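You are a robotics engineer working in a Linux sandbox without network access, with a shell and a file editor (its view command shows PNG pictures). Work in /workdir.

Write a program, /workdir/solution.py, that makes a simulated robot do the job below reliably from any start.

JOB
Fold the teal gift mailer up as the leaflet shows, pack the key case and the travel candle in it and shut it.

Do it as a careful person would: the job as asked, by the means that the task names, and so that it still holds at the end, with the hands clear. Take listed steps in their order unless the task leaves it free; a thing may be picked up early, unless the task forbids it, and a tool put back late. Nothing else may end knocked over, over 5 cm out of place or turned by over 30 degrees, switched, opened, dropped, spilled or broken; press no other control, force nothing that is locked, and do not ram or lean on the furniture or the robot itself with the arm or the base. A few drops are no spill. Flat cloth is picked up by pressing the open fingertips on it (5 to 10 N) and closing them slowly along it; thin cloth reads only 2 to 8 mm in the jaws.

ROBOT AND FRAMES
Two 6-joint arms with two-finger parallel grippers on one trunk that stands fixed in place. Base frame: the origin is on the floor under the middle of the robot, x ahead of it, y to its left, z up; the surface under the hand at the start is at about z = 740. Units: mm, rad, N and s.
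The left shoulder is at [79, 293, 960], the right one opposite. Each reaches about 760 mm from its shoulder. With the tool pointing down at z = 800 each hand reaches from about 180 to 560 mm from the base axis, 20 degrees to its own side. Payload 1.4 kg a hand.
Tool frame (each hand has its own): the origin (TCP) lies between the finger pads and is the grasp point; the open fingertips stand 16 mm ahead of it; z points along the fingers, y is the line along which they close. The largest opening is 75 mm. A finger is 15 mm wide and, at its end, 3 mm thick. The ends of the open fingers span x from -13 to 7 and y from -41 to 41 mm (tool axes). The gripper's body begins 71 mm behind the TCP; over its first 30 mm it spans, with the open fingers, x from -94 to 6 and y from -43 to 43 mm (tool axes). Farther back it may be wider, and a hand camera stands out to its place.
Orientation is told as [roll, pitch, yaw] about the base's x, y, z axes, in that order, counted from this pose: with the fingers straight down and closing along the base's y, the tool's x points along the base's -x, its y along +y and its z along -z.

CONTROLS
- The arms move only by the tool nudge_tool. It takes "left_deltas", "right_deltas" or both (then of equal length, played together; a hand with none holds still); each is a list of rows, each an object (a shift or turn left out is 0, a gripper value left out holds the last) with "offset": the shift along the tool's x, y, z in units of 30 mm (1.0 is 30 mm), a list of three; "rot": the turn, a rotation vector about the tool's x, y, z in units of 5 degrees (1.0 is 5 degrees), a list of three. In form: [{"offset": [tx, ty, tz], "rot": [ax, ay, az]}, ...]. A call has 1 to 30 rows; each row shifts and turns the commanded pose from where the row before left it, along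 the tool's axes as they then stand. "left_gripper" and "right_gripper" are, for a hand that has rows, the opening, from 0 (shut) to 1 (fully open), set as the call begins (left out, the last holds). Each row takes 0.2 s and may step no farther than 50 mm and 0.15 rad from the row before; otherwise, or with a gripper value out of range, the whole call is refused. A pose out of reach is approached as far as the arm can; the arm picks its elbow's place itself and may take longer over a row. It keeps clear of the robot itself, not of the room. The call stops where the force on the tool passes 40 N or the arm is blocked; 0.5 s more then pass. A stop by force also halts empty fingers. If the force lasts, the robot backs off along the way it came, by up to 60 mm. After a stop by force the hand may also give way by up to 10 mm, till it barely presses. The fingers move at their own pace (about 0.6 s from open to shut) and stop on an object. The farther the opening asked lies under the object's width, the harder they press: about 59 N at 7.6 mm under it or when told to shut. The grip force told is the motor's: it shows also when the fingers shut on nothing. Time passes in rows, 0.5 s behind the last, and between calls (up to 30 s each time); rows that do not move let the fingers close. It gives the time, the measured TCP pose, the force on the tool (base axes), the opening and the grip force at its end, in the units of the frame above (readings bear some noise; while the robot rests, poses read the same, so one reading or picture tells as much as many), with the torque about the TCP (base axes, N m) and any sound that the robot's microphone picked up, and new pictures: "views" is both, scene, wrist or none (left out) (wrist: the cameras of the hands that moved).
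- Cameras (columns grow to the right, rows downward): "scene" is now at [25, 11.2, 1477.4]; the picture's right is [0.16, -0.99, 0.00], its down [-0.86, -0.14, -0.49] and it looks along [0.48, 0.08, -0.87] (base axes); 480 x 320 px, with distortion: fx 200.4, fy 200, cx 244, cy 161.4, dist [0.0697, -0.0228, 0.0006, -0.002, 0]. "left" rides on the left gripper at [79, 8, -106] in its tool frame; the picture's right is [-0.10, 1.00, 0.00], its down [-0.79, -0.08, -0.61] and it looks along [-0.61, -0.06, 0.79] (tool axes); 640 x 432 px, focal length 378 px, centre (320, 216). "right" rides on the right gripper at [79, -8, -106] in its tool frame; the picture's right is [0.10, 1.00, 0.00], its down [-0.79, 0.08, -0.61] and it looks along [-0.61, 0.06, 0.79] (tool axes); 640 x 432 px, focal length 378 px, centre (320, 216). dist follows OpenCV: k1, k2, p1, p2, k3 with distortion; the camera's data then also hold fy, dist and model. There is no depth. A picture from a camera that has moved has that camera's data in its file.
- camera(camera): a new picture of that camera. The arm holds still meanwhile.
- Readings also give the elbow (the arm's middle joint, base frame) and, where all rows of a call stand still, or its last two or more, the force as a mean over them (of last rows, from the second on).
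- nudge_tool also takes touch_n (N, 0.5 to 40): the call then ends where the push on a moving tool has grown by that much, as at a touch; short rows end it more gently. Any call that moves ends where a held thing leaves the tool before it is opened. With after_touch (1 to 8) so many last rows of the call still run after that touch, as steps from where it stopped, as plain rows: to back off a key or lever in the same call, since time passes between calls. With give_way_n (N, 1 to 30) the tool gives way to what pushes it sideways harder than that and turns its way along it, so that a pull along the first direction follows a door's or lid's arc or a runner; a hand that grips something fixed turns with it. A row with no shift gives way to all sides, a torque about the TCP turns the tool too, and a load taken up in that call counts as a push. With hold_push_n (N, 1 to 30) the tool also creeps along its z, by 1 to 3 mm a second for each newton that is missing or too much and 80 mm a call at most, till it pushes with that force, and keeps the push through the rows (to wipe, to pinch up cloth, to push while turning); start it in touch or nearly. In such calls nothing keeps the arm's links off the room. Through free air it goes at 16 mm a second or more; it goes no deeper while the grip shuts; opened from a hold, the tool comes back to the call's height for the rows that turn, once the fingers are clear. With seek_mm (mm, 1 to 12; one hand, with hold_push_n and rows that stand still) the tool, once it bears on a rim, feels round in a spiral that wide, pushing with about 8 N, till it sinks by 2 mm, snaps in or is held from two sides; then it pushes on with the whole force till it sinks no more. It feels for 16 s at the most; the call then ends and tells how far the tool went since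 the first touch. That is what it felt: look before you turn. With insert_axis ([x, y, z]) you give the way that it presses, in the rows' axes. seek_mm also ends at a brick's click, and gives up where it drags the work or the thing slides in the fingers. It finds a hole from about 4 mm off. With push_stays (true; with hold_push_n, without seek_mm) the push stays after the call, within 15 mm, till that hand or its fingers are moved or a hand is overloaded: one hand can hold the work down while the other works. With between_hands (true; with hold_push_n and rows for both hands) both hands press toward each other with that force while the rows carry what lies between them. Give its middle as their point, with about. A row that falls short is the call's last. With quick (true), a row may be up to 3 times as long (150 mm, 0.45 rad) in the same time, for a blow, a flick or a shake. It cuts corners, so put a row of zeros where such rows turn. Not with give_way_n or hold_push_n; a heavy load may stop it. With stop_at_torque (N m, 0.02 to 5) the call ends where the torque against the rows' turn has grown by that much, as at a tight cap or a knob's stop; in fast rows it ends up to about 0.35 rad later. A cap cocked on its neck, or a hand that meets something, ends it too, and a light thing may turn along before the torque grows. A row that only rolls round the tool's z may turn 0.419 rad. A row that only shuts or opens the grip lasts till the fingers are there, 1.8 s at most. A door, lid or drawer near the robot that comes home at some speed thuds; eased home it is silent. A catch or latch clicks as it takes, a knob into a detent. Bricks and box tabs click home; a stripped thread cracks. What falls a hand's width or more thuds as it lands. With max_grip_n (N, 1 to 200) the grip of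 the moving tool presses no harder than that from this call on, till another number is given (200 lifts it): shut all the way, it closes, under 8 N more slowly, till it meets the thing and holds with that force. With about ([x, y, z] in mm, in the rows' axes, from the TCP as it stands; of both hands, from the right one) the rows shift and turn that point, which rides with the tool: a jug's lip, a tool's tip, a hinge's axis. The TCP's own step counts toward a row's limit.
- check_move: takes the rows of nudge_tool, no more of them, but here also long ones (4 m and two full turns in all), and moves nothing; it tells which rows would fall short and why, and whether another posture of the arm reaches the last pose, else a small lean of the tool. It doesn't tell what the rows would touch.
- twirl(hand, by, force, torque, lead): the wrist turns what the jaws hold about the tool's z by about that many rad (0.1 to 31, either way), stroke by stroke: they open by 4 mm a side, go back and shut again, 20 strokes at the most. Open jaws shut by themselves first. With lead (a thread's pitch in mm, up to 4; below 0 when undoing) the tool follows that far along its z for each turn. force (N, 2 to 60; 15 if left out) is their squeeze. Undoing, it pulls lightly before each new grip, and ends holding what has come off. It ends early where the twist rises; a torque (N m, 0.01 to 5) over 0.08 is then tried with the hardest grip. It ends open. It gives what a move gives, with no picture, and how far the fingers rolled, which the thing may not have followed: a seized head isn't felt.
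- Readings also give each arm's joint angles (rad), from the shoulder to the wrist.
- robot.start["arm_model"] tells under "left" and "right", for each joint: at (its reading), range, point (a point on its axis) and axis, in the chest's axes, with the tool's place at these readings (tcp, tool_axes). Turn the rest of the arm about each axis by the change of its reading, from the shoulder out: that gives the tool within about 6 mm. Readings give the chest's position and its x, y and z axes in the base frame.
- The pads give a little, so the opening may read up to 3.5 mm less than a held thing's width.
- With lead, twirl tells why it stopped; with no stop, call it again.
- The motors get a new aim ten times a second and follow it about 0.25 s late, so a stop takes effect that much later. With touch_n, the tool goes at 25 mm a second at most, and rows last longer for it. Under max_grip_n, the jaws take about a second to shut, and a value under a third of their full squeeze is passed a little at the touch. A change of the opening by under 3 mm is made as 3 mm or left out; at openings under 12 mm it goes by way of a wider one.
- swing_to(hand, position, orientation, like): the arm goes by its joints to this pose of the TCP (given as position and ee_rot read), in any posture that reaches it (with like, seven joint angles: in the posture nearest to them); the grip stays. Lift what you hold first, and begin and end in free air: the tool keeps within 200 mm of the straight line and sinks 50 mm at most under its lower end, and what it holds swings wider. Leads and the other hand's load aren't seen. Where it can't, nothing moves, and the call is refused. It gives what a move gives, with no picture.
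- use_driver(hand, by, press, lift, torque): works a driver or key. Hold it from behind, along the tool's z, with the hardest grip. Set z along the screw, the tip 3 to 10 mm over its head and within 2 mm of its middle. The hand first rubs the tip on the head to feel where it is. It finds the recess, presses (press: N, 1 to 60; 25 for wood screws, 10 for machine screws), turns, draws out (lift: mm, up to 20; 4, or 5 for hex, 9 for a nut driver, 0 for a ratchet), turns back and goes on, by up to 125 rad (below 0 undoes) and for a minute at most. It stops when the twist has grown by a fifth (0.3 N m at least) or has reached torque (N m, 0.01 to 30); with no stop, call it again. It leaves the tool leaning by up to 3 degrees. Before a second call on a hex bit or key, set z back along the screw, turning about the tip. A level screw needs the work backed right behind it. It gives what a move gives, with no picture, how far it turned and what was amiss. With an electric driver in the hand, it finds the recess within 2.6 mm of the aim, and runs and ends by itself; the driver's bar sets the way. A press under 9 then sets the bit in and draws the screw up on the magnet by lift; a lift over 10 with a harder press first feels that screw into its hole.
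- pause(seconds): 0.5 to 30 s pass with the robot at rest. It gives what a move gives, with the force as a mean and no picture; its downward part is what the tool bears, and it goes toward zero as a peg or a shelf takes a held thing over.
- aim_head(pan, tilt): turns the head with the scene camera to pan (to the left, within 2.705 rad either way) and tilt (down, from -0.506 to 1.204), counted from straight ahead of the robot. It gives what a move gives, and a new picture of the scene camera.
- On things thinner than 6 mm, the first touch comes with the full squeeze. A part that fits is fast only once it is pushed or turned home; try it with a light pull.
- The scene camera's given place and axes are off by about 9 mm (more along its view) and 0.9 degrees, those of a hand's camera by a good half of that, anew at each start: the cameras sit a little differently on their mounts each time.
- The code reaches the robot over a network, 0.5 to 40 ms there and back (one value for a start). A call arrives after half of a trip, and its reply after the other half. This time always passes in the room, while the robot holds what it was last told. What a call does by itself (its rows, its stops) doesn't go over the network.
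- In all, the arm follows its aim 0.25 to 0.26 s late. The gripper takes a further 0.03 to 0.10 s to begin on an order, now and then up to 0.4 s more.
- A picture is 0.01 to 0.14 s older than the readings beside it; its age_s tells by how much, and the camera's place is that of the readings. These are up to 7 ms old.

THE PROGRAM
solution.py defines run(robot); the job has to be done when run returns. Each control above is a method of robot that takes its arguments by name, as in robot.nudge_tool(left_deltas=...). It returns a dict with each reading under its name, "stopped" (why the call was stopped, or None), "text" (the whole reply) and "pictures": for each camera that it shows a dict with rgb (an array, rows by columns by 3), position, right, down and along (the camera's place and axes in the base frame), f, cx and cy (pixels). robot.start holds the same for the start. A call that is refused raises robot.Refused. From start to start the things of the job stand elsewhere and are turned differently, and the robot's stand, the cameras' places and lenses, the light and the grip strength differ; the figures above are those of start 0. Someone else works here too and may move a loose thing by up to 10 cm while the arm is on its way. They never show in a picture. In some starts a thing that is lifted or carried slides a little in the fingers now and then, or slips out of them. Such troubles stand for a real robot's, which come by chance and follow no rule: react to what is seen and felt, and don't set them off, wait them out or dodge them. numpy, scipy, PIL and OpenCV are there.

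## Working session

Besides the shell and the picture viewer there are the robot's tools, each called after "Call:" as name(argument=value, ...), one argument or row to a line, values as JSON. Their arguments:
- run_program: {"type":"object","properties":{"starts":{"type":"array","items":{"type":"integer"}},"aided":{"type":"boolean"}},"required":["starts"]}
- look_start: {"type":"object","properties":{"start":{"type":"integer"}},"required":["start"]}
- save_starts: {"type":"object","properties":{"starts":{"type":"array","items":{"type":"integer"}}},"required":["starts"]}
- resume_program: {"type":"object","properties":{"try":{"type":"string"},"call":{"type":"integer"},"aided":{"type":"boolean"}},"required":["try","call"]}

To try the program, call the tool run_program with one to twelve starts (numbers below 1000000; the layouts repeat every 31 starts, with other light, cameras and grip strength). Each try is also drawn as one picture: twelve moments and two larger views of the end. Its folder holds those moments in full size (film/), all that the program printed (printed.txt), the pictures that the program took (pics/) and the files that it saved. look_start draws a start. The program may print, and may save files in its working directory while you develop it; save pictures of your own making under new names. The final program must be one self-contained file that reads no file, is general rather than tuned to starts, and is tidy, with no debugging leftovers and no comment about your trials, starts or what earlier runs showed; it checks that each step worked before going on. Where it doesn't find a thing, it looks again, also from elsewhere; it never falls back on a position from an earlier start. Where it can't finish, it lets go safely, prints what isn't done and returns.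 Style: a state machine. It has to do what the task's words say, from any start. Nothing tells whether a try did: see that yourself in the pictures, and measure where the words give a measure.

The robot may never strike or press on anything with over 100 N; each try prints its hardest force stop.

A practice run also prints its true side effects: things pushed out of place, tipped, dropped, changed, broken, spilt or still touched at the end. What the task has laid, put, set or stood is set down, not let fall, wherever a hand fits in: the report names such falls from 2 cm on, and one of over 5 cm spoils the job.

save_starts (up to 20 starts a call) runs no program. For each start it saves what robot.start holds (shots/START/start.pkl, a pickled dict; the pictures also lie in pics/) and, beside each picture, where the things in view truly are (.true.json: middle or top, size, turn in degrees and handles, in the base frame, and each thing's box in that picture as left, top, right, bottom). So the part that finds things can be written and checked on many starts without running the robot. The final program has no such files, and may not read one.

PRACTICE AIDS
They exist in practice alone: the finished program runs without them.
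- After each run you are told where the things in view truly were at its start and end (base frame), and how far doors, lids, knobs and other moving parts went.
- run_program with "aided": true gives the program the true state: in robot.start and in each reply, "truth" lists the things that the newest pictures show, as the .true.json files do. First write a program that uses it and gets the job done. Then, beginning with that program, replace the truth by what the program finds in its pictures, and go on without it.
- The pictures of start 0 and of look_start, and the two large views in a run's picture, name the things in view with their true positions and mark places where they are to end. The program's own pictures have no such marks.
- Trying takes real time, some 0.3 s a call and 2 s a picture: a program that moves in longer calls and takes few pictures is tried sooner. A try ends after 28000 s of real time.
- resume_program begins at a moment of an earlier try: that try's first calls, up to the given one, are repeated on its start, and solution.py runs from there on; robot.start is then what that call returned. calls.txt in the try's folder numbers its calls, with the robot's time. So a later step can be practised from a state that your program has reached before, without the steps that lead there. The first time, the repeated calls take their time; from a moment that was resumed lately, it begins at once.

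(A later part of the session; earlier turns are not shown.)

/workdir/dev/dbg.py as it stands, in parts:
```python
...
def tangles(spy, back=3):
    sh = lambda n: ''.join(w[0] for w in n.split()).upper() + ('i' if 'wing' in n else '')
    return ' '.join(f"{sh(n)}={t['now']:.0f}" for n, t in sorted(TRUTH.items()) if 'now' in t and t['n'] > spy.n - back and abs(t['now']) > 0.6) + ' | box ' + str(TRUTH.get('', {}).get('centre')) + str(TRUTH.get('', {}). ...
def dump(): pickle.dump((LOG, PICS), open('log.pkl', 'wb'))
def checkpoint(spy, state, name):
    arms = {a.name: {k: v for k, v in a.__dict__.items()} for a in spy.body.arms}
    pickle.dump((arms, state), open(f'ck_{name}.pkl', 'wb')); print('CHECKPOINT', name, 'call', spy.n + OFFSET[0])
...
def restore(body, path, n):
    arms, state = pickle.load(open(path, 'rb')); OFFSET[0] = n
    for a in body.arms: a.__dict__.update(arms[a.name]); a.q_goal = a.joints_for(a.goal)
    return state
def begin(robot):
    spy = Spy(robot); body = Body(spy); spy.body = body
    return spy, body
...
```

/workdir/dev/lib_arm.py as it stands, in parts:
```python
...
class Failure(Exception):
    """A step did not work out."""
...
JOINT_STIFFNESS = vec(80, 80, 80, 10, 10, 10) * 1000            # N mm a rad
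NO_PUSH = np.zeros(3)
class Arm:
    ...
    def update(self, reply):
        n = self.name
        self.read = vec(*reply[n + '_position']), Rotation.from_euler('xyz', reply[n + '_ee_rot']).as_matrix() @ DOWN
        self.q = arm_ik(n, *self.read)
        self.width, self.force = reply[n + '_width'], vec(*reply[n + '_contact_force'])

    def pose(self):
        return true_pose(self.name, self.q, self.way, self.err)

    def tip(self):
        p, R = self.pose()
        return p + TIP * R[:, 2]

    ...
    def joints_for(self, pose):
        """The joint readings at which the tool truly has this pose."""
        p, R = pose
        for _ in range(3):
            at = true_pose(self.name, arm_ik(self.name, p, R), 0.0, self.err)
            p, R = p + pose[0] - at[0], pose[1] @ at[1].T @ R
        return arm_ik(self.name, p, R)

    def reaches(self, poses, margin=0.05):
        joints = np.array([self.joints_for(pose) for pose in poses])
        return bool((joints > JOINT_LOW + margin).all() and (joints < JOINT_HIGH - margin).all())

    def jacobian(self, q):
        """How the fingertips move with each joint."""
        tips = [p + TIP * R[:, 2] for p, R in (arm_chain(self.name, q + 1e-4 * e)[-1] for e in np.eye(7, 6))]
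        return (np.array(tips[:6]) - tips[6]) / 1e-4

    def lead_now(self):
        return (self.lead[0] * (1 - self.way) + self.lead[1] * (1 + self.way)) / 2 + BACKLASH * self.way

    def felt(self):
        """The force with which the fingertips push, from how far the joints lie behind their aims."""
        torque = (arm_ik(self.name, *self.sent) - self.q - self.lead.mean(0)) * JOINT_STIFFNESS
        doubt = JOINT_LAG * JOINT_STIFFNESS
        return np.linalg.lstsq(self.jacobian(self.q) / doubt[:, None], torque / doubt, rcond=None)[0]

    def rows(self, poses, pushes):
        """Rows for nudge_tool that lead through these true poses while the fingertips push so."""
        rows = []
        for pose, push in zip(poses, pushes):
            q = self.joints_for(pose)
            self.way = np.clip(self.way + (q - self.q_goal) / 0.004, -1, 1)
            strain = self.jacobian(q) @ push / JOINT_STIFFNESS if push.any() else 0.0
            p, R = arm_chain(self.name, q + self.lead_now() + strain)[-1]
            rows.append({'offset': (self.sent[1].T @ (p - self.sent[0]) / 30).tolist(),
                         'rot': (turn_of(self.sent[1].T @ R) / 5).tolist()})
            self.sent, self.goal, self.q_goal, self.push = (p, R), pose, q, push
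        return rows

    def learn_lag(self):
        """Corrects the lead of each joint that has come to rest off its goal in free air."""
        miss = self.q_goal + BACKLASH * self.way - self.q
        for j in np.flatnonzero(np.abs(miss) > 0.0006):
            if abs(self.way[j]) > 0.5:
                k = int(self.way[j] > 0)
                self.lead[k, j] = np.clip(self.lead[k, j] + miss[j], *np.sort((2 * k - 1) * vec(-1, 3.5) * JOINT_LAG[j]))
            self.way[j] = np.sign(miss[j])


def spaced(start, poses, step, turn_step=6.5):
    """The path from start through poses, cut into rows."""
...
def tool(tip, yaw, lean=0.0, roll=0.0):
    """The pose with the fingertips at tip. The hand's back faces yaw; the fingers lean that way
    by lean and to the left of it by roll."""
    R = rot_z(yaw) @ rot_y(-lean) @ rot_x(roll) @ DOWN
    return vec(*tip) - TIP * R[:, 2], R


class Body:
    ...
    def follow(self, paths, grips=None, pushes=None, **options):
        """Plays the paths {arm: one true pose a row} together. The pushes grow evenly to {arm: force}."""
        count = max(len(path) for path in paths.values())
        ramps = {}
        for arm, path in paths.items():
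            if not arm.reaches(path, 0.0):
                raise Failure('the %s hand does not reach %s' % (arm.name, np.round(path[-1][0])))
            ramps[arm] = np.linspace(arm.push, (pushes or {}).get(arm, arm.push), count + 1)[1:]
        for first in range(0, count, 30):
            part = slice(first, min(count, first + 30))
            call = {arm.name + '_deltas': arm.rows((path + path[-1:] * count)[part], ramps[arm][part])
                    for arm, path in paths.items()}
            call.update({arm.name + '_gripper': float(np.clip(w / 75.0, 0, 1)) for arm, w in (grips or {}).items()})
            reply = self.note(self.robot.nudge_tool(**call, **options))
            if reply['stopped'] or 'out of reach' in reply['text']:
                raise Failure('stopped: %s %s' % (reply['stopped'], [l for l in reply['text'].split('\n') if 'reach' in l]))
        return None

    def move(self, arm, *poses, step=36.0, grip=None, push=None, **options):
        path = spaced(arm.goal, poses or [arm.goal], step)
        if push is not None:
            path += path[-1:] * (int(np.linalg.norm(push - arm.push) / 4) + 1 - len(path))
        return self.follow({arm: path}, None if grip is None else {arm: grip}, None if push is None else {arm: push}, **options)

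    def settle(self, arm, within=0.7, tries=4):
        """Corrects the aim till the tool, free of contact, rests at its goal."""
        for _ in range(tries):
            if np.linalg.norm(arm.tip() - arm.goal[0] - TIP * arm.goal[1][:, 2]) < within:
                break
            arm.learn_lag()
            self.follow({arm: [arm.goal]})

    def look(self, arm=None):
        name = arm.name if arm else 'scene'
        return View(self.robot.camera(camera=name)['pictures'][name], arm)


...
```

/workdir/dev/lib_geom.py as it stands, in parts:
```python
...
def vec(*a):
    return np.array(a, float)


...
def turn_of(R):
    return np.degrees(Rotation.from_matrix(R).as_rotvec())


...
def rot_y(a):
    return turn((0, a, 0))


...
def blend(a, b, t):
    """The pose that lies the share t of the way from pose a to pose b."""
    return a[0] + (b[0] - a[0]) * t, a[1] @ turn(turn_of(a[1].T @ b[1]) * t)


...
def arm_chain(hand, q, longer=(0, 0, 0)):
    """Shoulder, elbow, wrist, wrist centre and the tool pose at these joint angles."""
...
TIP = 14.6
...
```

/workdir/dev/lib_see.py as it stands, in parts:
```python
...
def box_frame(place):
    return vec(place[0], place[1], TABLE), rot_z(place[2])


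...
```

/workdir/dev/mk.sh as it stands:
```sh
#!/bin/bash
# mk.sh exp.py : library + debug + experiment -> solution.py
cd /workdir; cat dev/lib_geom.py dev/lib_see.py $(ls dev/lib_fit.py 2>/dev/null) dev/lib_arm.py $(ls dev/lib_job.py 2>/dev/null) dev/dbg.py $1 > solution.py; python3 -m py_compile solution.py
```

Call:
resume_program(
  try="runs/009_start3",
  call=30,
  aided=true,
)

```text
start 3: the program ran to its end; ended at 83 s after 38 calls; force stops 0; side effects: gift is still touched; gift back is still touched; picture: runs/022_start3/film.png
truly, at the start (base frame, mm): teal gift mailer middle [376.0, -16.0, 741.0], turned -82.0 degrees; key case middle [475.0, 291.0, 748.0], turned -176.0 degrees; teal gift mailer inside top [380.0, -15.0, 743.0], turned -82.0 degrees; travel candle middle [473.0, -322.0, 749.0], turned -135.0 degrees; teal gift mailer left outer wall middle [359.0, 101.0, 741.0], turned to -0.0 degrees (shut 90.0, open 0.0); teal gift mailer left wall top middle [354.0, 133.0, 741.0], turned to -0.0 degrees (shut 90.0, open 0.0); teal gift mailer left front ear middle [282.0, 79.0, 741.0], turned to -0.0 degrees (shut 90.0, open 0.0); teal gift mailer left inner wall middle [349.0, 165.0, 741.0], turned to -0.0 degrees (shut 90.0, open 0.0); teal gift mailer left back ear middle [439.0, 102.0, 741.0], turned to 0.0 degrees (shut 90.0, open 0.0); teal gift mailer front wall middle [296.0, -28.0, 741.0], turned to 0.0 degrees (shut 90.0, open 0.0); teal gift mailer back wall middle [456.0, -4.0, 741.0], turned to -0.0 degrees (shut 90.0, open 0.0); teal gift mailer left lid wing middle [520.0, 105.0, 741.0], turned to 0.0 degrees (shut 90.0, open 0.0); teal gift mailer lid middle [535.0, 7.0, 741.0], turned to -0.0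 degrees (shut 90.0, open 0.0); teal gift mailer right front ear middle [313.0, -134.0, 741.0], turned to -0.0 degrees (shut 90.0, open 0.0); teal gift mailer right outer wall middle [393.0, -133.0, 741.0], turned to -0.0 degrees (shut 90.0, open 0.0); teal gift mailer right back ear middle [470.0, -111.0, 741.0], turned to 0.0 degrees (shut 90.0, open 0.0)
truly, at the end (base frame, mm): teal gift mailer middle [376.0, -16.0, 741.0], turned -82.0 degrees; key case middle [475.0, 291.0, 748.0], turned -176.0 degrees; teal gift mailer inside top [380.0, -15.0, 743.0], turned -82.0 degrees; teal gift mailer back wall middle [456.0, -4.0, 741.0], turned to -0.0 degrees (shut 90.0, open 0.0); teal gift mailer front wall middle [296.0, -28.0, 741.0], turned to -0.0 degrees (shut 90.0, open 0.0); teal gift mailer right front ear middle [313.0, -134.0, 742.0], turned to 0.0 degrees (shut 90.0, open 0.0); teal gift mailer lid middle [535.0, 8.0, 741.0], turned to 0.0 degrees (shut 90.0, open 0.0); teal gift mailer right back ear middle [470.0, -111.0, 742.0], turned to 0.0 degrees (shut 90.0, open 0.0); teal gift mailer left back ear middle [439.0, 102.0, 742.0], turned to 0.0 degrees (shut 90.0, open 0.0); teal gift mailer right lid wing middle [549.0, -90.0, 741.0], turned to 0.0 degrees (shut 90.0, open 0.0); teal gift mailer left outer wall middle [359.0, 101.0, 742.0], turned to 0.0 degrees (shut 90.0, open 0.0); teal gift mailer left lid wing middle [520.0, 105.0, 742.0], turned to 0.0 degrees (shut 90.0, open 0.0); teal gift mailer left front ear middle [282.0, 79.0, 742.0], turned to 0.0 degrees (shut 90.0, open 0.0); teal gift mailer left wall top middle [354.0, 133.0, 742.0], turned to -0.0 degrees (shut 90.0, open 0.0); teal gift mailer tuck flap middle [609.0, 19.0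, 742.0], turned to -0.0 degrees (shut 90.0, open 0.0); teal gift mailer left inner wall middle [349.0, 165.0, 742.0], turned to -0.0 degrees (shut 90.0, open 0.0)
truly, parts that move: teal gift mailer left outer wall turns from 90 (shut) to 0 (open) degrees: -0 at the start, -0 to -0 on the way, 0 at the end; teal gift mailer left wall top turns from 90 (shut) to 0 (open) degrees: -0 at the start, -0 to -0 on the way, -0 at the end; teal gift mailer left front ear turns from 90 (shut) to 0 (open) degrees: -0 at the start, -0 to -0 on the way, 0 at the end; teal gift mailer left inner wall turns from 90 (shut) to 0 (open) degrees: -0 at the start, -0 to -0 on the way, -0 at the end; teal gift mailer left back ear turns from 90 (shut) to 0 (open) degrees: 0 at the start, 0 to 0 on the way, 0 at the end; teal gift mailer front wall turns from 90 (shut) to 0 (open) degrees: 0 at the start, 0 to 1.5 on the way, -0 at the end; teal gift mailer back wall turns from 90 (shut) to 0 (open) degrees: -0 at the start, -0 to -0 on the way, -0 at the end; teal gift mailer left lid wing turns from 90 (shut) to 0 (open) degrees: 0 at the start, 0 to 0 on the way, 0 at the end
hold [ 9.6 63.4  1.1] [  0.1   0.1 -18.6] [ 3.3 -2.  17.7]
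CHECKPOINT held call 38
over [  34.  -116.4    6.3] [  21.  -114.     6.2] [ 0.1  0.  -0.4] 
down [  34.1 -116.3    1. ] [  21.1 -113.9    1.1] [ 0.5  0.5 -3.9] 
pushed [  32.6 -109.9    1.4] [  19.6 -107.7    1.5] [ 0.3  5.4 -3.3]  | box [376.0, -16.0, 741.0]-82.0
leaned [  32.1 -108.6    2.2] [  19.8 -107.3    6.6] [-0.5  4.6  0.4] FW=2 | box [376.0, -16.0, 741.0]-82.0
yawed [  34.9 -107.2    1.5] [  22.6 -109.7    5.7] [0.5 3.  4.4]  | box [376.0, -16.0, 741.0]-82.0
up [ 26.7 -78.5  31.3] [ 14.5 -81.2  35.6] [ 1.1 -1.9  3.7] FW=1 | box [376.0, -16.0, 741.0]-82.0
over [  33.7 -115.9    6.6] [  20.7 -113.6    6.6] [ 0.1 -0.1  0.9] 
down [  30.  -113.2    2. ] [  17.  -110.9    2.1] [ 0.3  0.7 -2.7] 
pushed [  29.5 -109.8    1.4] [  16.5 -107.6    1.5] [ 0.8  5.8 -3.5]  | box [376.0, -16.0, 741.0]-82.0
leaned [ 20.3 -73.5  20.2] [  8.1 -72.7  25.4] [-0.1  0.8 -1.1]  | box [376.0, -16.0, 741.0]-82.0
yawed [ 23.6 -72.9  20.3] [ 11.4 -75.7  24.6] [ 0.2 -1.1  2.7]  | box [376.0, -16.0, 741.0]-82.0
up [ 25.1 -74.   35.7] [ 12.9 -76.9  40. ] [ 0.5 -1.2  1.4]  | box [376.0, -16.0, 741.0]-82.0
```

```bash
cd /workdir; cat > dev/e8.py <<'EOF'
def run(robot):
    spy, b = begin(robot)
    try:
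        place = restore(b, '/workdir/runs/022_start3/ck_held.pkl', 38)
        L, R = b.left, b.right
        o, A = box_frame(place); W = lambda x, y, z: o + A @ vec(x, y, z); Y = place[2] + 90
        w = 32
        off = vec(0, w / 2, TIP)
        def P(y, z, roll=15, lean=0, yaw=0, x=28):
            Rm = tool((0, 0, 0), Y + 90 + yaw, 0, -roll)[1] @ rot_y(-lean)
            return W(x, y, z) - Rm @ off, Rm
        def loc(f):
            p, Rm = R.pose(); return A.T @ (p + Rm @ f - o)
        def rep(n): print(n, loc(off)[1:], (A.T @ R.felt())[1:], 'card', round(TRUTH['front wall']['now'] * 1.02, 1), end=' | ')
        first = True
        for roll, N in ((12, 5), (0, 5), (-8, 5), (3, 9)):
            print('\n== roll', roll, 'N', N)
            b.move(R, P(-114, 30, roll), grip=w, push=NO_PUSH); b.move(R, P(-114, 6, roll), step=10); b.settle(R)
            if first: b.look(R); first = False
            b.move(R, P(-113, 0.8, roll), step=2, push=vec(0, 0, -1)); rep('down')
            b.move(R, P(-108, 0.8, roll), step=1, push=A @ vec(0, N, -1.5)); rep('pushed')
            for z in (1.5, 2.5, 3.5, 4.5, 4.5, 4.5, 5.5, 6.5, 7.5, 9):
                b.move(R, P(-108, z, roll), push=A @ vec(0, N, 0)); rep(z)
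                if loc(off)[1] > -98: break
    except Failure as e: print("FAIL", e)
    finally: dump()
EOF
dev/mk.sh dev/e8.py
```

```text
(no output)
```

Call:
resume_program(
  try="runs/022_start3",
  call=38,
  aided=true,
)

```text
start 3: the program crashed; ended at 73 s after 20 calls; force stops 0; side effects: gift is still touched; gift front is still touched; gift back is still touched; picture: runs/023_start3/film.png
truly, at the start (base frame, mm): teal gift mailer middle [376.0, -16.0, 741.0], turned -82.0 degrees; key case middle [475.0, 291.0, 748.0], turned -176.0 degrees; teal gift mailer inside top [380.0, -15.0, 743.0], turned -82.0 degrees; travel candle middle [473.0, -322.0, 749.0], turned -135.0 degrees; teal gift mailer left outer wall middle [359.0, 101.0, 741.0], turned to -0.0 degrees (shut 90.0, open 0.0); teal gift mailer left wall top middle [354.0, 133.0, 741.0], turned to -0.0 degrees (shut 90.0, open 0.0); teal gift mailer left front ear middle [282.0, 79.0, 741.0], turned to -0.0 degrees (shut 90.0, open 0.0); teal gift mailer left inner wall middle [349.0, 165.0, 741.0], turned to -0.0 degrees (shut 90.0, open 0.0); teal gift mailer left back ear middle [439.0, 102.0, 741.0], turned to 0.0 degrees (shut 90.0, open 0.0); teal gift mailer front wall middle [296.0, -28.0, 741.0], turned to 0.0 degrees (shut 90.0, open 0.0); teal gift mailer back wall middle [456.0, -4.0, 741.0], turned to -0.0 degrees (shut 90.0, open 0.0); teal gift mailer left lid wing middle [520.0, 105.0, 741.0], turned to 0.0 degrees (shut 90.0, open 0.0); teal gift mailer lid middle [535.0, 7.0, 741.0], turned to -0.0 degrees (shut 90.0, open 0.0); teal gift mailer right front ear middle [313.0, -134.0, 741.0], turned to -0.0 degrees (shut 90.0, open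 0.0); teal gift mailer right outer wall middle [393.0, -133.0, 741.0], turned to -0.0 degrees (shut 90.0, open 0.0); teal gift mailer right back ear middle [470.0, -111.0, 741.0], turned to 0.0 degrees (shut 90.0, open 0.0)
truly, at the end (base frame, mm): teal gift mailer middle [376.0, -16.0, 741.0], turned -82.0 degrees; key case middle [475.0, 291.0, 748.0], turned -176.0 degrees; teal gift mailer inside top [380.0, -15.0, 743.0], turned -82.0 degrees; teal gift mailer back wall middle [456.0, -4.0, 741.0], turned to -0.0 degrees (shut 90.0, open 0.0); teal gift mailer front wall middle [296.0, -28.0, 743.0], turned to 3.7 degrees (shut 90.0, open 0.0); teal gift mailer right front ear middle [313.0, -134.0, 743.0], turned to 0.0 degrees (shut 90.0, open 0.0); teal gift mailer lid middle [535.0, 8.0, 741.0], turned to 0.0 degrees (shut 90.0, open 0.0); teal gift mailer right back ear middle [470.0, -111.0, 741.0], turned to 0.0 degrees (shut 90.0, open 0.0); teal gift mailer left back ear middle [439.0, 102.0, 741.0], turned to 0.0 degrees (shut 90.0, open 0.0); teal gift mailer right lid wing middle [549.0, -90.0, 741.0], turned to 0.0 degrees (shut 90.0, open 0.0); teal gift mailer left front ear middle [282.0, 79.0, 743.0], turned to -0.0 degrees (shut 90.0, open 0.0); teal gift mailer left outer wall middle [359.0, 101.0, 742.0], turned to 0.0 degrees (shut 90.0, open 0.0); teal gift mailer left lid wing middle [520.0, 105.0, 741.0], turned to 0.0 degrees (shut 90.0, open 0.0); teal gift mailer left wall top middle [354.0, 133.0, 742.0], turned to -0.0 degrees (shut 90.0, open 0.0); teal gift mailer tuck flap middle [609.0, 19.0, 741.0], turned to -0.0 degrees (shut 90.0, open 0.0); teal gift mailer left inner wall middle [349.0, 165.0, 742.0], turned to -0.0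 degrees (shut 90.0, open 0.0)
truly, parts that move: teal gift mailer left outer wall turns from 90 (shut) to 0 (open) degrees: -0 at the start, -0 to -0 on the way, 0 at the end; teal gift mailer left wall top turns from 90 (shut) to 0 (open) degrees: -0 at the start, -0 to -0 on the way, -0 at the end; teal gift mailer left front ear turns from 90 (shut) to 0 (open) degrees: -0 at the start, -0 to -0 on the way, -0 at the end; teal gift mailer left inner wall turns from 90 (shut) to 0 (open) degrees: -0 at the start, -0 to -0 on the way, -0 at the end; teal gift mailer left back ear turns from 90 (shut) to 0 (open) degrees: 0 at the start, 0 to 0 on the way, 0 at the end; teal gift mailer front wall turns from 90 (shut) to 0 (open) degrees: 0 at the start, 0 to 3.7 on the way, 3.7 at the end; teal gift mailer back wall turns from 90 (shut) to 0 (open) degrees: -0 at the start, -0 to -0 on the way, -0 at the end; teal gift mailer left lid wing turns from 90 (shut) to 0 (open) degrees: 0 at the start, 0 to 0 on the way, 0 at the end

== roll 12 N 5
down [-112.8    0.7] [ 0.2 -0.7] card -0.0 | pushed [-108.     1.3] [ 5.5 -3.8] card -0.0 | 1.5 [-107.7    1.4] [ 5.2 -0.7] card 0.0 | 2.5 [-107.7    1.4] [4.8 1.3] card 0.0 | 3.5 [-107.9    1.6] [4.5 2.5] card 0.3 | 4.5 [-107.6    2.1] [4.6 2.5] card 0.8 | 4.5 [-107.6    2.1] [4.6 2.5] card 0.8 | 4.5 [-107.6    2.1] [4.6 2.5] card 0.9 | 5.5 [-107.6    2.6] [4.5 2.8] card 1.2 | 6.5 [-107.5    2.6] [4.2 3.4] card 1.2 | 7.5 [-107.7    4.2] [4.3 2.8] card 2.5 | 9 [-107.7    5.2] [4.4 3. ] card 3.8 | 
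== roll 0 N 5
Traceback (most recent call last):
  File "solution.py", line 603, in run
    b.move(R, P(-114, 30, roll), grip=w, push=NO_PUSH); b.move(R, P(-114, 6, roll), step=10); b.settle(R)
    ~~~~~~^^^^^^^^^^^^^^^^^^^^^^^^^^^^^^^^^^^^^^^^^^^^
  File "solution.py", line 495, in move
    return self.follow({arm: path}, None if grip is None else {arm: grip}, None if push is None else {arm: push}, **options)
           ~~~~~~~~~~~^^^^^^^^^^^^^^^^^^^^^^^^^^^^^^^^^^^^^^^^^^^^^^^^^^^^^^^^^^^^^^^^^^^^^^^^^^^^^^^^^^^^^^^^^^^^^^^^^^^^^^
  File "solution.py", line 486, in follow
    reply = self.note(self.robot.nudge_tool(**call, **options))
                      ~~~~~~~~~~~~~~~~~~~~~^^^^^^^^^^^^^^^^^^^
  File "solution.py", line 547, in call
    r = getattr(s.r, name)(**kw); s.n += 1; s.eat(r)
Refused: row 1 steps farther than a row can; nothing moved
```

```bash
cd /workdir; python3 - <<'EOF'
s=open('dev/lib_arm.py').read()
a=s.index('    def rows(self'); b=s.index('    def learn_lag')
s=s[:a]+'''    def aim(self, pose, push):
        """The pose to command next, so that the tool truly has this pose and pushes so."""
        q = self.joints_for(pose)
        self.way = np.clip(self.way + (q - self.q_goal) / 0.004, -1, 1)
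        self.goal, self.q_goal, self.push = pose, q, push
        strain = self.jacobian(q) @ push / JOINT_STIFFNESS if push.any() else 0.0
        return arm_chain(self.name, q + self.lead_now() + strain)[-1]

    def row(self, aim):
        (p, R), self.sent = self.sent, aim
        return {'offset': (R.T @ (aim[0] - p) / 30).tolist(), 'rot': (turn_of(R.T @ aim[1]) / 5).tolist()}

'''+s[b:]
a=s.index('        count = max(len(path)'); b=s.index("            call.update({arm.name + '_gripper'")
s=s[:a]+'''        count = max(len(path) for path in paths.values())
        for arm, path in paths.items():
            if not arm.reaches(path, 0.0):
                raise Failure('the %s hand does not reach %s' % (arm.name, np.round(path[-1][0])))
        ramps = {arm: np.linspace(arm.push, (pushes or {}).get(arm, arm.push), count + 1)[1:] for arm in paths}
        rows = {arm: [] for arm in paths}
        for k in range(count):
            legs = {arm: (arm.sent, arm.aim(path[min(k, len(path) - 1)], ramps[arm][k])) for arm, path in paths.items()}
            parts = max(len(spaced(a, [b], 48, 8.3)) for a, b in legs.values())
            for arm, (a, b) in legs.items():
                rows[arm] += [arm.row(blend(a, b, (i + 1) / parts)) for i in range(parts)]
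        for first in range(0, len(rows[arm]), 30):
            call = {arm.name + '_deltas': rows[arm][first:first + 30] for arm in paths}
'''+s[b:]
open('dev/lib_arm.py','w').write(s)
s=open('dev/e8.py').read()
s=s.replace("(1.5, 2.5, 3.5, 4.5, 4.5, 4.5, 5.5, 6.5, 7.5, 9)","(3, 6, 8, 10, 12, 14, 16, 18, 21)").replace("b.move(R, P(-108, z, roll), push=A @ vec(0, N, 0))","b.move(R, P(-108 + z * z / 120, z, roll), step=1, push=A @ vec(0, N, 0))").replace("((12, 5), (0, 5), (-8, 5), (3, 9))","((12, 5), (0, 5), (12, 8))")
open('dev/e8.py','w').write(s)
EOF
dev/mk.sh dev/e8.py
```

```text
(no output)
```

Call:
resume_program(
  try="runs/022_start3",
  call=38,
  aided=true,
)

```text
start 3: the program ran to its end; ended at 74 s after 17 calls; force stops 0; side effects: gift is still touched; gift back is still touched; picture: runs/024_start3/film.png
truly, at the start (base frame, mm): teal gift mailer middle [376.0, -16.0, 741.0], turned -82.0 degrees; key case middle [475.0, 291.0, 748.0], turned -176.0 degrees; teal gift mailer inside top [380.0, -15.0, 743.0], turned -82.0 degrees; travel candle middle [473.0, -322.0, 749.0], turned -135.0 degrees; teal gift mailer left outer wall middle [359.0, 101.0, 741.0], turned to -0.0 degrees (shut 90.0, open 0.0); teal gift mailer left wall top middle [354.0, 133.0, 741.0], turned to -0.0 degrees (shut 90.0, open 0.0); teal gift mailer left front ear middle [282.0, 79.0, 741.0], turned to -0.0 degrees (shut 90.0, open 0.0); teal gift mailer left inner wall middle [349.0, 165.0, 741.0], turned to -0.0 degrees (shut 90.0, open 0.0); teal gift mailer left back ear middle [439.0, 102.0, 741.0], turned to 0.0 degrees (shut 90.0, open 0.0); teal gift mailer front wall middle [296.0, -28.0, 741.0], turned to 0.0 degrees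 (shut 90.0, open 0.0); teal gift mailer back wall middle [456.0, -4.0, 741.0], turned to -0.0 degrees (shut 90.0, open 0.0); teal gift mailer left lid wing middle [520.0, 105.0, 741.0], turned to 0.0 degrees (shut 90.0, open 0.0); teal gift mailer lid middle [535.0, 7.0, 741.0], turned to -0.0 degrees (shut 90.0, open 0.0); teal gift mailer right front ear middle [313.0, -134.0, 741.0], turned to -0.0 degrees (shut 90.0, open 0.0); teal gift mailer right outer wall middle [393.0, -133.0, 741.0], turned to -0.0 degrees (shut 90.0, open 0.0); teal gift mailer right back ear middle [470.0, -111.0, 741.0], turned to 0.0 degrees (shut 90.0, open 0.0)
truly, at the end (base frame, mm): teal gift mailer middle [376.0, -16.0, 741.0], turned -82.0 degrees; key case middle [475.0, 291.0, 748.0], turned -176.0 degrees; teal gift mailer inside top [380.0, -15.0, 743.0], turned -82.0 degrees; travel candle middle [473.0, -322.0, 749.0], turned -135.0 degrees; teal gift mailer back wall middle [456.0, -4.0, 741.0], turned to -0.0 degrees (shut 90.0, open 0.0); teal gift mailer front wall middle [296.0, -28.0, 741.0], turned to -0.0 degrees (shut 90.0, open 0.0); teal gift mailer right front ear middle [313.0, -134.0, 741.0], turned to -0.0 degrees (shut 90.0, open 0.0); teal gift mailer lid middle [535.0, 8.0, 741.0], turned to 0.0 degrees (shut 90.0, open 0.0); teal gift mailer right back ear middle [470.0, -111.0, 741.0], turned to 0.0 degrees (shut 90.0, open 0.0); teal gift mailer left back ear middle [439.0, 102.0, 741.0], turned to 0.0 degrees (shut 90.0, open 0.0); teal gift mailer right outer wall middle [393.0, -133.0, 741.0], turned to 0.0 degrees (shut 90.0, open 0.0); teal gift mailer right lid wing middle [549.0, -90.0, 741.0], turned to 0.0 degrees (shut 90.0, open 0.0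); teal gift mailer left front ear middle [281.0, 79.0, 741.0], turned to -0.0 degrees (shut 90.0, open 0.0); teal gift mailer left outer wall middle [359.0, 101.0, 741.0], turned to 0.0 degrees (shut 90.0, open 0.0); teal gift mailer left lid wing middle [520.0, 105.0, 741.0], turned to 0.0 degrees (shut 90.0, open 0.0); teal gift mailer right wall top middle [398.0, -165.0, 742.0], turned to -0.0 degrees (shut 90.0, open 0.0)
truly, parts that move: teal gift mailer left outer wall turns from 90 (shut) to 0 (open) degrees: -0 at the start, -0 to -0 on the way, 0 at the end; teal gift mailer left wall top turns from 90 (shut) to 0 (open) degrees: -0 at the start, -0 to -0 on the way, -0 at the end; teal gift mailer left front ear turns from 90 (shut) to 0 (open) degrees: -0 at the start, -0 to -0 on the way, -0 at the end; teal gift mailer left inner wall turns from 90 (shut) to 0 (open) degrees: -0 at the start, -0 to -0 on the way, -0 at the end; teal gift mailer left back ear turns from 90 (shut) to 0 (open) degrees: 0 at the start, 0 to 0 on the way, 0 at the end; teal gift mailer front wall turns from 90 (shut) to 0 (open) degrees: 0 at the start, 0 to 7.7 on the way, -0 at the end; teal gift mailer back wall turns from 90 (shut) to 0 (open) degrees: -0 at the start, -0 to -0 on the way, -0 at the end; teal gift mailer left lid wing turns from 90 (shut) to 0 (open) degrees: 0 at the start, 0 to 0 on the way, 0 at the end

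== roll 12 N 5
down [-114.1    0.9] [ 0.6 -2.5] card -0.0 | pushed [-108.    1.] [ 5.  -3.1] card -0.0 | 3 [-107.7    2.7] [4.7 0.8] card 1.2 | 6 [-107.6    4. ] [4.6 1.8] card 2.5 | 8 [-107.6    5.4] [4.4 2.5] card 4.0 | 10 [-107.4    6.4] [4.2 3. ] card 4.9 | 12 [-107.5    7.8] [4.1 2.8] card 6.2 | 14 [-107.1    9.6] [3.9 3.3] card 7.9 | 16 [-79.1  24.5] [0.2 2.7] card -0.0 | 
== roll 0 N 5
FAIL stopped: None ['right hand out of reach, approached as far as the arm can: row 2 (row 2: the arm would meet the other arm; short by 12.0 mm and 0.087 rad)']
```

```bash
cd /workdir; cat > dev/e6.py <<'EOF'
def run(robot):
    spy, b = begin(robot)
    try:
        place = restore(b, '/workdir/runs/009_start3/ck_cal.pkl', 30)
        L, R = b.left, b.right
        o, A = box_frame(place); W = lambda x, y, z: o + A @ vec(x, y, z); Y = place[2] + 90
        H = lambda z, x=-55: tool(W(x, 12, z), Y - 90, 22, 0)
        b.move(L, H(40), grip=75); b.move(L, H(8), step=10); b.settle(L)
        b.move(L, H(5), step=5); b.move(L, push=vec(0, 0, -22)); print('hold', A.T @ (L.tip() - o), L.felt(), L.force)
        checkpoint(spy, place, 'held')
        w = 24
        off = vec(6.5, w / 2, TIP); offB = vec(-6.7, w / 2, TIP)
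        def P(y, z, roll=15, lean=0, yaw=0, x=55):
            Rm = tool((0, 0, 0), Y + 90 + yaw, 0, -roll)[1] @ rot_y(-lean)
            return W(x, y, z) - Rm @ offB, Rm
        def loc(f):
            p, Rm = R.pose(); return A.T @ (p + Rm @ f - o)
        def rep(n, pic=0):
            if pic: b.look(R)
            if pic > 1: b.look()
            print(n, loc(off), loc(offB), A.T @ R.felt(), TRUTH['front wall']['now'], tangles(spy, 1))
        def C(th, r, roll=15, lean=20, yaw=0, x=55): return P(-51.5 - r * np.cos(np.radians(th)), 1.3 + r * np.sin(np.radians(th)), roll, lean, yaw, x)
        def slow(*poses, rate=2.0, step=2.0, **kw):
            push = kw.pop('push', None)
            b.follow({R: spaced(R.goal, poses, step, rate)}, None, None if push is None else {R: push})
        b.move(R, P(-114, 30, 15, 0, -8), grip=w); b.move(R, P(-114, 6, 15, 0, -8), step=10); b.settle(R); rep('over', 1)
        b.move(R, P(-114, 0.8, 15, 0, -8), step=2, push=vec(0, 0, -1)); rep('down')
        b.move(R, P(-108, 0.8, 15, 0, -8), step=1, push=A @ vec(0, 5, -1.5)); rep('pushed')
        z0 = z = loc(offB)[2]
        for k in range(6):
            z += np.clip(z0 + 5.2 - loc(offB)[2], 1, 3.5)
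            slow(P(-108, z, 15, 0, -8), step=1, push=A @ vec(0, 5, 0)); rep(('lift', z))
            if loc(offB)[2] > z0 + 4.4: break
        slow(P(-108, z, 15, 10, -8)); rep('lean')
        slow(P(-108, z, 15, 20, -8)); rep('lean')
        slow(P(-108, z, 20, 20, 5)); rep('yawed', 1)
        if loc(offB)[1] > -100: return
        for th in (16, 24, 32):
            slow(C(th, 56, 25, 20, 5), push=A @ vec(0, 3.5, 0)); rep(th)
        slow(C(40, 49, 25), step=3, push=NO_PUSH); rep('under', 1)
        slow(C(10, 49, 25), step=3); rep('back')
        for th in (60, 90, 110, 130):
            slow(*[C(t, 49, 25) for t in np.arange(30, th + 1, 10)], step=6); rep(('th', th), 1)
            slow(*[C(t, 49, 25) for t in np.arange(th, 15, -10)], step=8); rep('off', 1)
        for k in range(2):
            spy.pause(seconds=15); rep('wait')
    except Failure as e: print("FAIL", e)
    finally: dump()
EOF
dev/mk.sh dev/e6.py
```

```text
(no output)
```

Call:
resume_program(
  try="runs/009_start3",
  call=30,
  aided=true,
)

```text
start 3: the program ran to its end; ended at 71 s after 20 calls; force stops 0; side effects: gift is still touched; picture: runs/025_start3/film.png
truly, at the start (base frame, mm): teal gift mailer middle [376.0, -16.0, 741.0], turned -82.0 degrees; key case middle [475.0, 291.0, 748.0], turned -176.0 degrees; teal gift mailer inside top [380.0, -15.0, 743.0], turned -82.0 degrees; travel candle middle [473.0, -322.0, 749.0], turned -135.0 degrees; teal gift mailer left outer wall middle [359.0, 101.0, 741.0], turned to -0.0 degrees (shut 90.0, open 0.0); teal gift mailer left wall top middle [354.0, 133.0, 741.0], turned to -0.0 degrees (shut 90.0, open 0.0); teal gift mailer left front ear middle [282.0, 79.0, 741.0], turned to -0.0 degrees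 (shut 90.0, open 0.0); teal gift mailer left inner wall middle [349.0, 165.0, 741.0], turned to -0.0 degrees (shut 90.0, open 0.0); teal gift mailer left back ear middle [439.0, 102.0, 741.0], turned to 0.0 degrees (shut 90.0, open 0.0); teal gift mailer front wall middle [296.0, -28.0, 741.0], turned to 0.0 degrees (shut 90.0, open 0.0); teal gift mailer back wall middle [456.0, -4.0, 741.0], turned to -0.0 degrees (shut 90.0, open 0.0); teal gift mailer left lid wing middle [520.0, 105.0, 741.0], turned to 0.0 degrees (shut 90.0, open 0.0); teal gift mailer lid middle [535.0, 7.0, 741.0], turned to -0.0 degrees (shut 90.0, open 0.0); teal gift mailer right front ear middle [313.0, -134.0, 741.0], turned to -0.0 degrees (shut 90.0, open 0.0); teal gift mailer right outer wall middle [393.0, -133.0, 741.0], turned to -0.0 degrees (shut 90.0, open 0.0); teal gift mailer right back ear middle [470.0, -111.0, 741.0], turned to 0.0 degrees (shut 90.0, open 0.0)
truly, at the end (base frame, mm): teal gift mailer middle [377.0, -16.0, 741.0], turned -81.0 degrees; key case middle [475.0, 291.0, 748.0], turned -176.0 degrees; teal gift mailer inside top [381.0, -15.0, 743.0], turned -81.0 degrees; travel candle middle [473.0, -322.0, 749.0], turned -135.0 degrees; teal gift mailer left outer wall middle [359.0, 101.0, 741.0], turned to 0.0 degrees (shut 90.0, open 0.0); teal gift mailer right front ear middle [314.0, -134.0, 742.0], turned to 0.0 degrees (shut 90.0, open 0.0); teal gift mailer front wall middle [297.0, -28.0, 742.0], turned to 1.1 degrees (shut 90.0, open 0.0); teal gift mailer left back ear middle [439.0, 102.0, 742.0], turned to 0.0 degrees (shut 90.0, open 0.0); teal gift mailer left wall top middle [354.0, 133.0, 742.0], turned to -0.0 degrees (shut 90.0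, open 0.0); teal gift mailer back wall middle [457.0, -4.0, 742.0], turned to 0.0 degrees (shut 90.0, open 0.0); teal gift mailer right outer wall middle [394.0, -132.0, 742.0], turned to 0.0 degrees (shut 90.0, open 0.0); teal gift mailer left front ear middle [282.0, 78.0, 742.0], turned to 0.0 degrees (shut 90.0, open 0.0); teal gift mailer left inner wall middle [349.0, 165.0, 742.0], turned to -0.0 degrees (shut 90.0, open 0.0); teal gift mailer right inner wall middle [404.0, -197.0, 742.0], turned to 0.0 degrees (shut 90.0, open 0.0); teal gift mailer left lid wing middle [520.0, 106.0, 742.0], turned to 0.0 degrees (shut 90.0, open 0.0); teal gift mailer right back ear middle [471.0, -110.0, 742.0], turned to 0.0 degrees (shut 90.0, open 0.0)
truly, parts that move: teal gift mailer left outer wall turns from 90 (shut) to 0 (open) degrees: -0 at the start, -0 to -0 on the way, 0 at the end; teal gift mailer left wall top turns from 90 (shut) to 0 (open) degrees: -0 at the start, -0 to -0 on the way, -0 at the end; teal gift mailer left front ear turns from 90 (shut) to 0 (open) degrees: -0 at the start, -0 to -0 on the way, 0 at the end; teal gift mailer left inner wall turns from 90 (shut) to 0 (open) degrees: -0 at the start, -0 to -0 on the way, -0 at the end; teal gift mailer left back ear turns from 90 (shut) to 0 (open) degrees: 0 at the start, 0 to 0 on the way, 0 at the end; teal gift mailer front wall turns from 90 (shut) to 0 (open) degrees: 0 at the start, 0 to 2 on the way, 1.1 at the end; teal gift mailer back wall turns from 90 (shut) to 0 (open) degrees: -0 at the start, -0 to -0 on the way, 0 at the end; teal gift mailer left lid wing turns from 90 (shut) to 0 (open) degrees: 0 at the start, 0 to 0 on the way, 0 at the end
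hold [-57.8   8.2   1.9] [  0.6  -0.2 -22.6] [-1.1 -0.4 21.1]
CHECKPOINT held call 35
over [  69.1 -117.2    5.3] [  56.  -115.4    5.3] [ 0.6  0.8 -3.4] 0.0  | box [376.0, -16.0, 741.0]-82.0
down [  70.4 -118.5    0.8] [  57.3 -116.6    0.7] [ 0.5  0.9 -3.9] 0.0  | box [376.0, -16.0, 741.0]-82.0
pushed [  67.9 -109.6    1.2] [  54.9 -107.8    1.2] [ 0.5  5.3 -4. ] 0.0  | box [376.0, -16.0, 741.0]-82.0
('lift', np.float64(4.657260145385862)) [  68.1 -108.9    3.5] [  55.  -107.1    3.5] [-0.2  3.9  2.2] 2.0 FW=2 | box [376.0, -16.0, 741.0]-81.0
('lift', np.float64(7.536669180713557)) [ 58.4 -85.4  16. ] [ 45.3 -83.6  16.6] [-0.   0.9  1.4] 1.1 FW=1 | box [377.0, -16.0, 741.0]-81.0
lean [ 58.2 -75.6  19.4] [ 45.3 -74.6  22.1] [-0.4  0.5 -1.2] 1.1 FW=1 | box [377.0, -16.0, 741.0]-81.0
lean [ 58.8 -72.2  20.7] [ 46.5 -72.1  25.5] [-0.2 -0.2  0.2] 1.1 FW=1 | box [377.0, -16.0, 741.0]-81.0
yawed [ 59.5 -69.5  22.7] [ 47.3 -72.4  26.9] [-0.6  0.4 -0.4] 1.1 FW=1 | box [377.0, -16.0, 741.0]-81.0
```

```bash
cd /workdir
cat > dev/e9.py <<'EOF'
def run(robot):
    spy, b = begin(robot)
    try:
        place = restore(b, '/workdir/runs/015_start3/ck_side.pkl', 71)
        L, R = b.left, b.right
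        o, A = box_frame(place); W = lambda x, y, z: o + A @ vec(x, y, z); Y = place[2] + 90
        w = 60
        off = vec(0, -w / 2, TIP)
        def P(x, z, roll=15, lean=0):
            Rm = tool((0, 0, 0), Y, 0, roll)[1] @ rot_y(lean)
            return W(x, 24, z) - Rm @ off, Rm
        def loc():
            p, Rm = R.pose(); return A.T @ (p + Rm @ off - o)
        def rep(n, pic=0):
            if pic: b.look(R)
            if pic > 1: b.look()
            print(n, loc(), A.T @ R.felt(), [TRUTH['right ' + k]['now'] if TRUTH['right ' + k]['n'] == spy.n else None for k in ('outer wall', 'wall top', 'inner wall')], TRUTH['']['centre'], TRUTH['']['tilt'])
        def slow(*poses, rate=2.0, step=2.0, push=None):
            b.follow({R: spaced(R.goal, poses, step, rate)}, None, None if push is None else {R: push})
        def C(th, r, roll=15, lean=0): return P(88.2 + r * np.cos(np.radians(th)), 1.3 + r * np.sin(np.radians(th)), roll, lean)
        b.move(R, P(214, 30), grip=w); b.move(R, P(214, 5), step=10); b.settle(R); b.look(R)
        b.move(R, P(214, 0.5), step=2, push=vec(0, 0, -2))
        b.move(R, P(210.4, 0.5), step=1, push=A @ vec(-4.5, 0, -2)); rep('pushed')
        slow(C(4, 122), push=A @ vec(-3.5, 0, 0)); rep(4)
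        slow(C(5, 122, 15, -20)); rep(5)
        slow(C(8, 121, 40, -20), push=A @ vec(-2.5, 0, 0), rate=3); rep('rolled', 1)
        slow(C(15, 108, 45, -10), push=NO_PUSH, rate=3); rep('in', 1)
        for th in (25, 35, 45):
            slow(C(th, 100, 45, 0), step=4, rate=4); rep(th, 1)
        slow(C(10, 100, 45, 0), step=6); rep('back', 1)
        for th in (60, 90):
            slow(*[C(t, 90, 45, 0) for t in np.arange(30, th + 1, 10)], step=6); rep(('th', th), 2)
            slow(*[C(t, 90, 45, 0) for t in np.arange(th, 15, -10)], step=10); rep('off', 2)
        spy.pause(seconds=15); rep('wait')
        checkpoint(spy, place, 'up')
    except Failure as e: print("FAIL", e)
    finally: dump()
EOF
dev/mk.sh dev/e9.py
```

```text
(no output)
```

Call:
resume_program(
  try="runs/015_start3",
  call=71,
  aided=true,
)

```text
start 3: the program ran to its end; ended at 149 s after 36 calls; force stops 0; side effects: gift is still touched; picture: runs/026_start3/film.png
truly, at the start (base frame, mm): teal gift mailer middle [376.0, -16.0, 741.0], turned -82.0 degrees; key case middle [475.0, 291.0, 748.0], turned -176.0 degrees; teal gift mailer inside top [380.0, -15.0, 743.0], turned -82.0 degrees; travel candle middle [473.0, -322.0, 749.0], turned -135.0 degrees; teal gift mailer left outer wall middle [359.0, 101.0, 741.0], turned to -0.0 degrees (shut 90.0, open 0.0); teal gift mailer left wall top middle [354.0, 133.0, 741.0], turned to -0.0 degrees (shut 90.0, open 0.0); teal gift mailer left front ear middle [282.0, 79.0, 741.0], turned to -0.0 degrees (shut 90.0, open 0.0); teal gift mailer left inner wall middle [349.0, 165.0, 741.0], turned to -0.0 degrees (shut 90.0, open 0.0); teal gift mailer left back ear middle [439.0, 102.0, 741.0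], turned to 0.0 degrees (shut 90.0, open 0.0); teal gift mailer front wall middle [296.0, -28.0, 741.0], turned to 0.0 degrees (shut 90.0, open 0.0); teal gift mailer back wall middle [456.0, -4.0, 741.0], turned to -0.0 degrees (shut 90.0, open 0.0); teal gift mailer left lid wing middle [520.0, 105.0, 741.0], turned to 0.0 degrees (shut 90.0, open 0.0); teal gift mailer lid middle [535.0, 7.0, 741.0], turned to -0.0 degrees (shut 90.0, open 0.0); teal gift mailer right front ear middle [313.0, -134.0, 741.0], turned to -0.0 degrees (shut 90.0, open 0.0); teal gift mailer right outer wall middle [393.0, -133.0, 741.0], turned to -0.0 degrees (shut 90.0, open 0.0); teal gift mailer right back ear middle [470.0, -111.0, 741.0], turned to 0.0 degrees (shut 90.0, open 0.0)
truly, at the end (base frame, mm): teal gift mailer middle [376.0, -15.0, 741.0], turned -82.0 degrees; key case middle [475.0, 291.0, 748.0], turned -176.0 degrees; teal gift mailer inside top [380.0, -15.0, 743.0], turned -82.0 degrees; travel candle middle [473.0, -322.0, 749.0], turned -135.0 degrees; teal gift mailer left outer wall middle [359.0, 101.0, 741.0], turned to 0.0 degrees (shut 90.0, open 0.0); teal gift mailer right wall top middle [398.0, -165.0, 742.0], turned to 0.9 degrees (shut 90.0, open 0.0); teal gift mailer right inner wall middle [402.0, -196.0, 743.0], turned to 1.1 degrees (shut 90.0, open 0.0); teal gift mailer right outer wall middle [393.0, -132.0, 742.0], turned to 0.0 degrees (shut 90.0, open 0.0); teal gift mailer left front ear middle [281.0, 79.0, 742.0], turned to 0.0 degrees (shut 90.0, open 0.0); teal gift mailer left back ear middle [439.0, 102.0, 741.0], turned to 0.0 degrees (shut 90.0, open 0.0); teal gift mailer left wall top middle [354.0, 134.0, 741.0], turned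 to -0.0 degrees (shut 90.0, open 0.0); teal gift mailer right back ear middle [470.0, -110.0, 742.0], turned to -0.0 degrees (shut 90.0, open 0.0); teal gift mailer front wall middle [296.0, -27.0, 741.0], turned to 0.0 degrees (shut 90.0, open 0.0); teal gift mailer back wall middle [456.0, -4.0, 741.0], turned to 0.0 degrees (shut 90.0, open 0.0); teal gift mailer left inner wall middle [349.0, 165.0, 741.0], turned to -0.0 degrees (shut 90.0, open 0.0); teal gift mailer right front ear middle [313.0, -133.0, 742.0], turned to -0.0 degrees (shut 90.0, open 0.0)
truly, parts that move: teal gift mailer left outer wall turns from 90 (shut) to 0 (open) degrees: -0 at the start, -0 to -0 on the way, 0 at the end; teal gift mailer left wall top turns from 90 (shut) to 0 (open) degrees: -0 at the start, -0 to -0 on the way, -0 at the end; teal gift mailer left front ear turns from 90 (shut) to 0 (open) degrees: -0 at the start, -0 to -0 on the way, 0 at the end; teal gift mailer left inner wall turns from 90 (shut) to 0 (open) degrees: -0 at the start, -0 to -0 on the way, -0 at the end; teal gift mailer left back ear turns from 90 (shut) to 0 (open) degrees: 0 at the start, 0 to 0 on the way, 0 at the end; teal gift mailer front wall turns from 90 (shut) to 0 (open) degrees: 0 at the start, 0 to 0 on the way, 0 at the end; teal gift mailer back wall turns from 90 (shut) to 0 (open) degrees: -0 at the start, -0 to -0 on the way, 0 at the end; teal gift mailer left lid wing turns from 90 (shut) to 0 (open) degrees: 0 at the start, 0 to 0 on the way, 0 at the end
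pushed [210.   22.1   1.5] [-5.5  0.2 -4.9] [0.0, -0.1, 0.0] [376.0, -16.0, 741.0] 0
4 [210.1  22.2   7.5] [-3.3  0.1  1.4] [2.0, 0.8, 0.6] [376.0, -16.0, 741.0] 0
5 [209.7  20.8  10.8] [-3.6  0.7 -0.8] [1.9, 1.5, 1.3] [376.0, -16.0, 741.0] 0
rolled [211.   21.2  13.7] [-2.1 -0.2  2.2] [2.9, 2.0, 1.7] [376.0, -16.0, 741.0] 0
in [193.   24.5  27.9] [-0.4 -1.2  0.1] [0.0, 0.9, 1.1] [376.0, -16.0, 741.0] 0
25 [177.8  26.3  43.8] [-0.2 -1.2 -0.9] [0.0, 0.9, 1.1] [376.0, -16.0, 741.0] 0
35 [169.6  27.7  59.4] [ 0.1 -1.   0.1] [0.0, 0.9, 1.1] [376.0, -16.0, 741.0] 0
45 [159.   23.5  70.3] [-0.2 -0.8  0.1] [0.0, 0.9, 1.1] [376.0, -16.0, 741.0] 0
back [186.6  24.8  18.1] [ 0.5 -0.3 -0.2] [0.0, 0.9, 1.1] [376.0, -16.0, 741.0] 0
('th', 60) [133.4  24.3  77.6] [-0.5  0.2  0.2] [0.0, 0.9, 1.1] [376.0, -16.0, 741.0] 0
off [173.   26.7  32.9] [ 0.3  0.1 -0.3] [0.0, 0.9, 1.1] [376.0, -16.0, 741.0] 0
('th', 90) [89.2 25.4 91. ] [-1.2 -0.1 -1. ] [0.0, 0.9, 1.1] [376.0, -16.0, 741.0] 0
off [172.4  23.9  32.5] [ 0.5  0.1 -0.2] [0.0, 0.9, 1.1] [376.0, -16.0, 741.0] 0
wait [172.4  23.9  32.5] [ 0.5  0.1 -0.2] [0.0, 0.9, 1.1] [376.0, -15.0, 741.0] 0
CHECKPOINT up call 107
```

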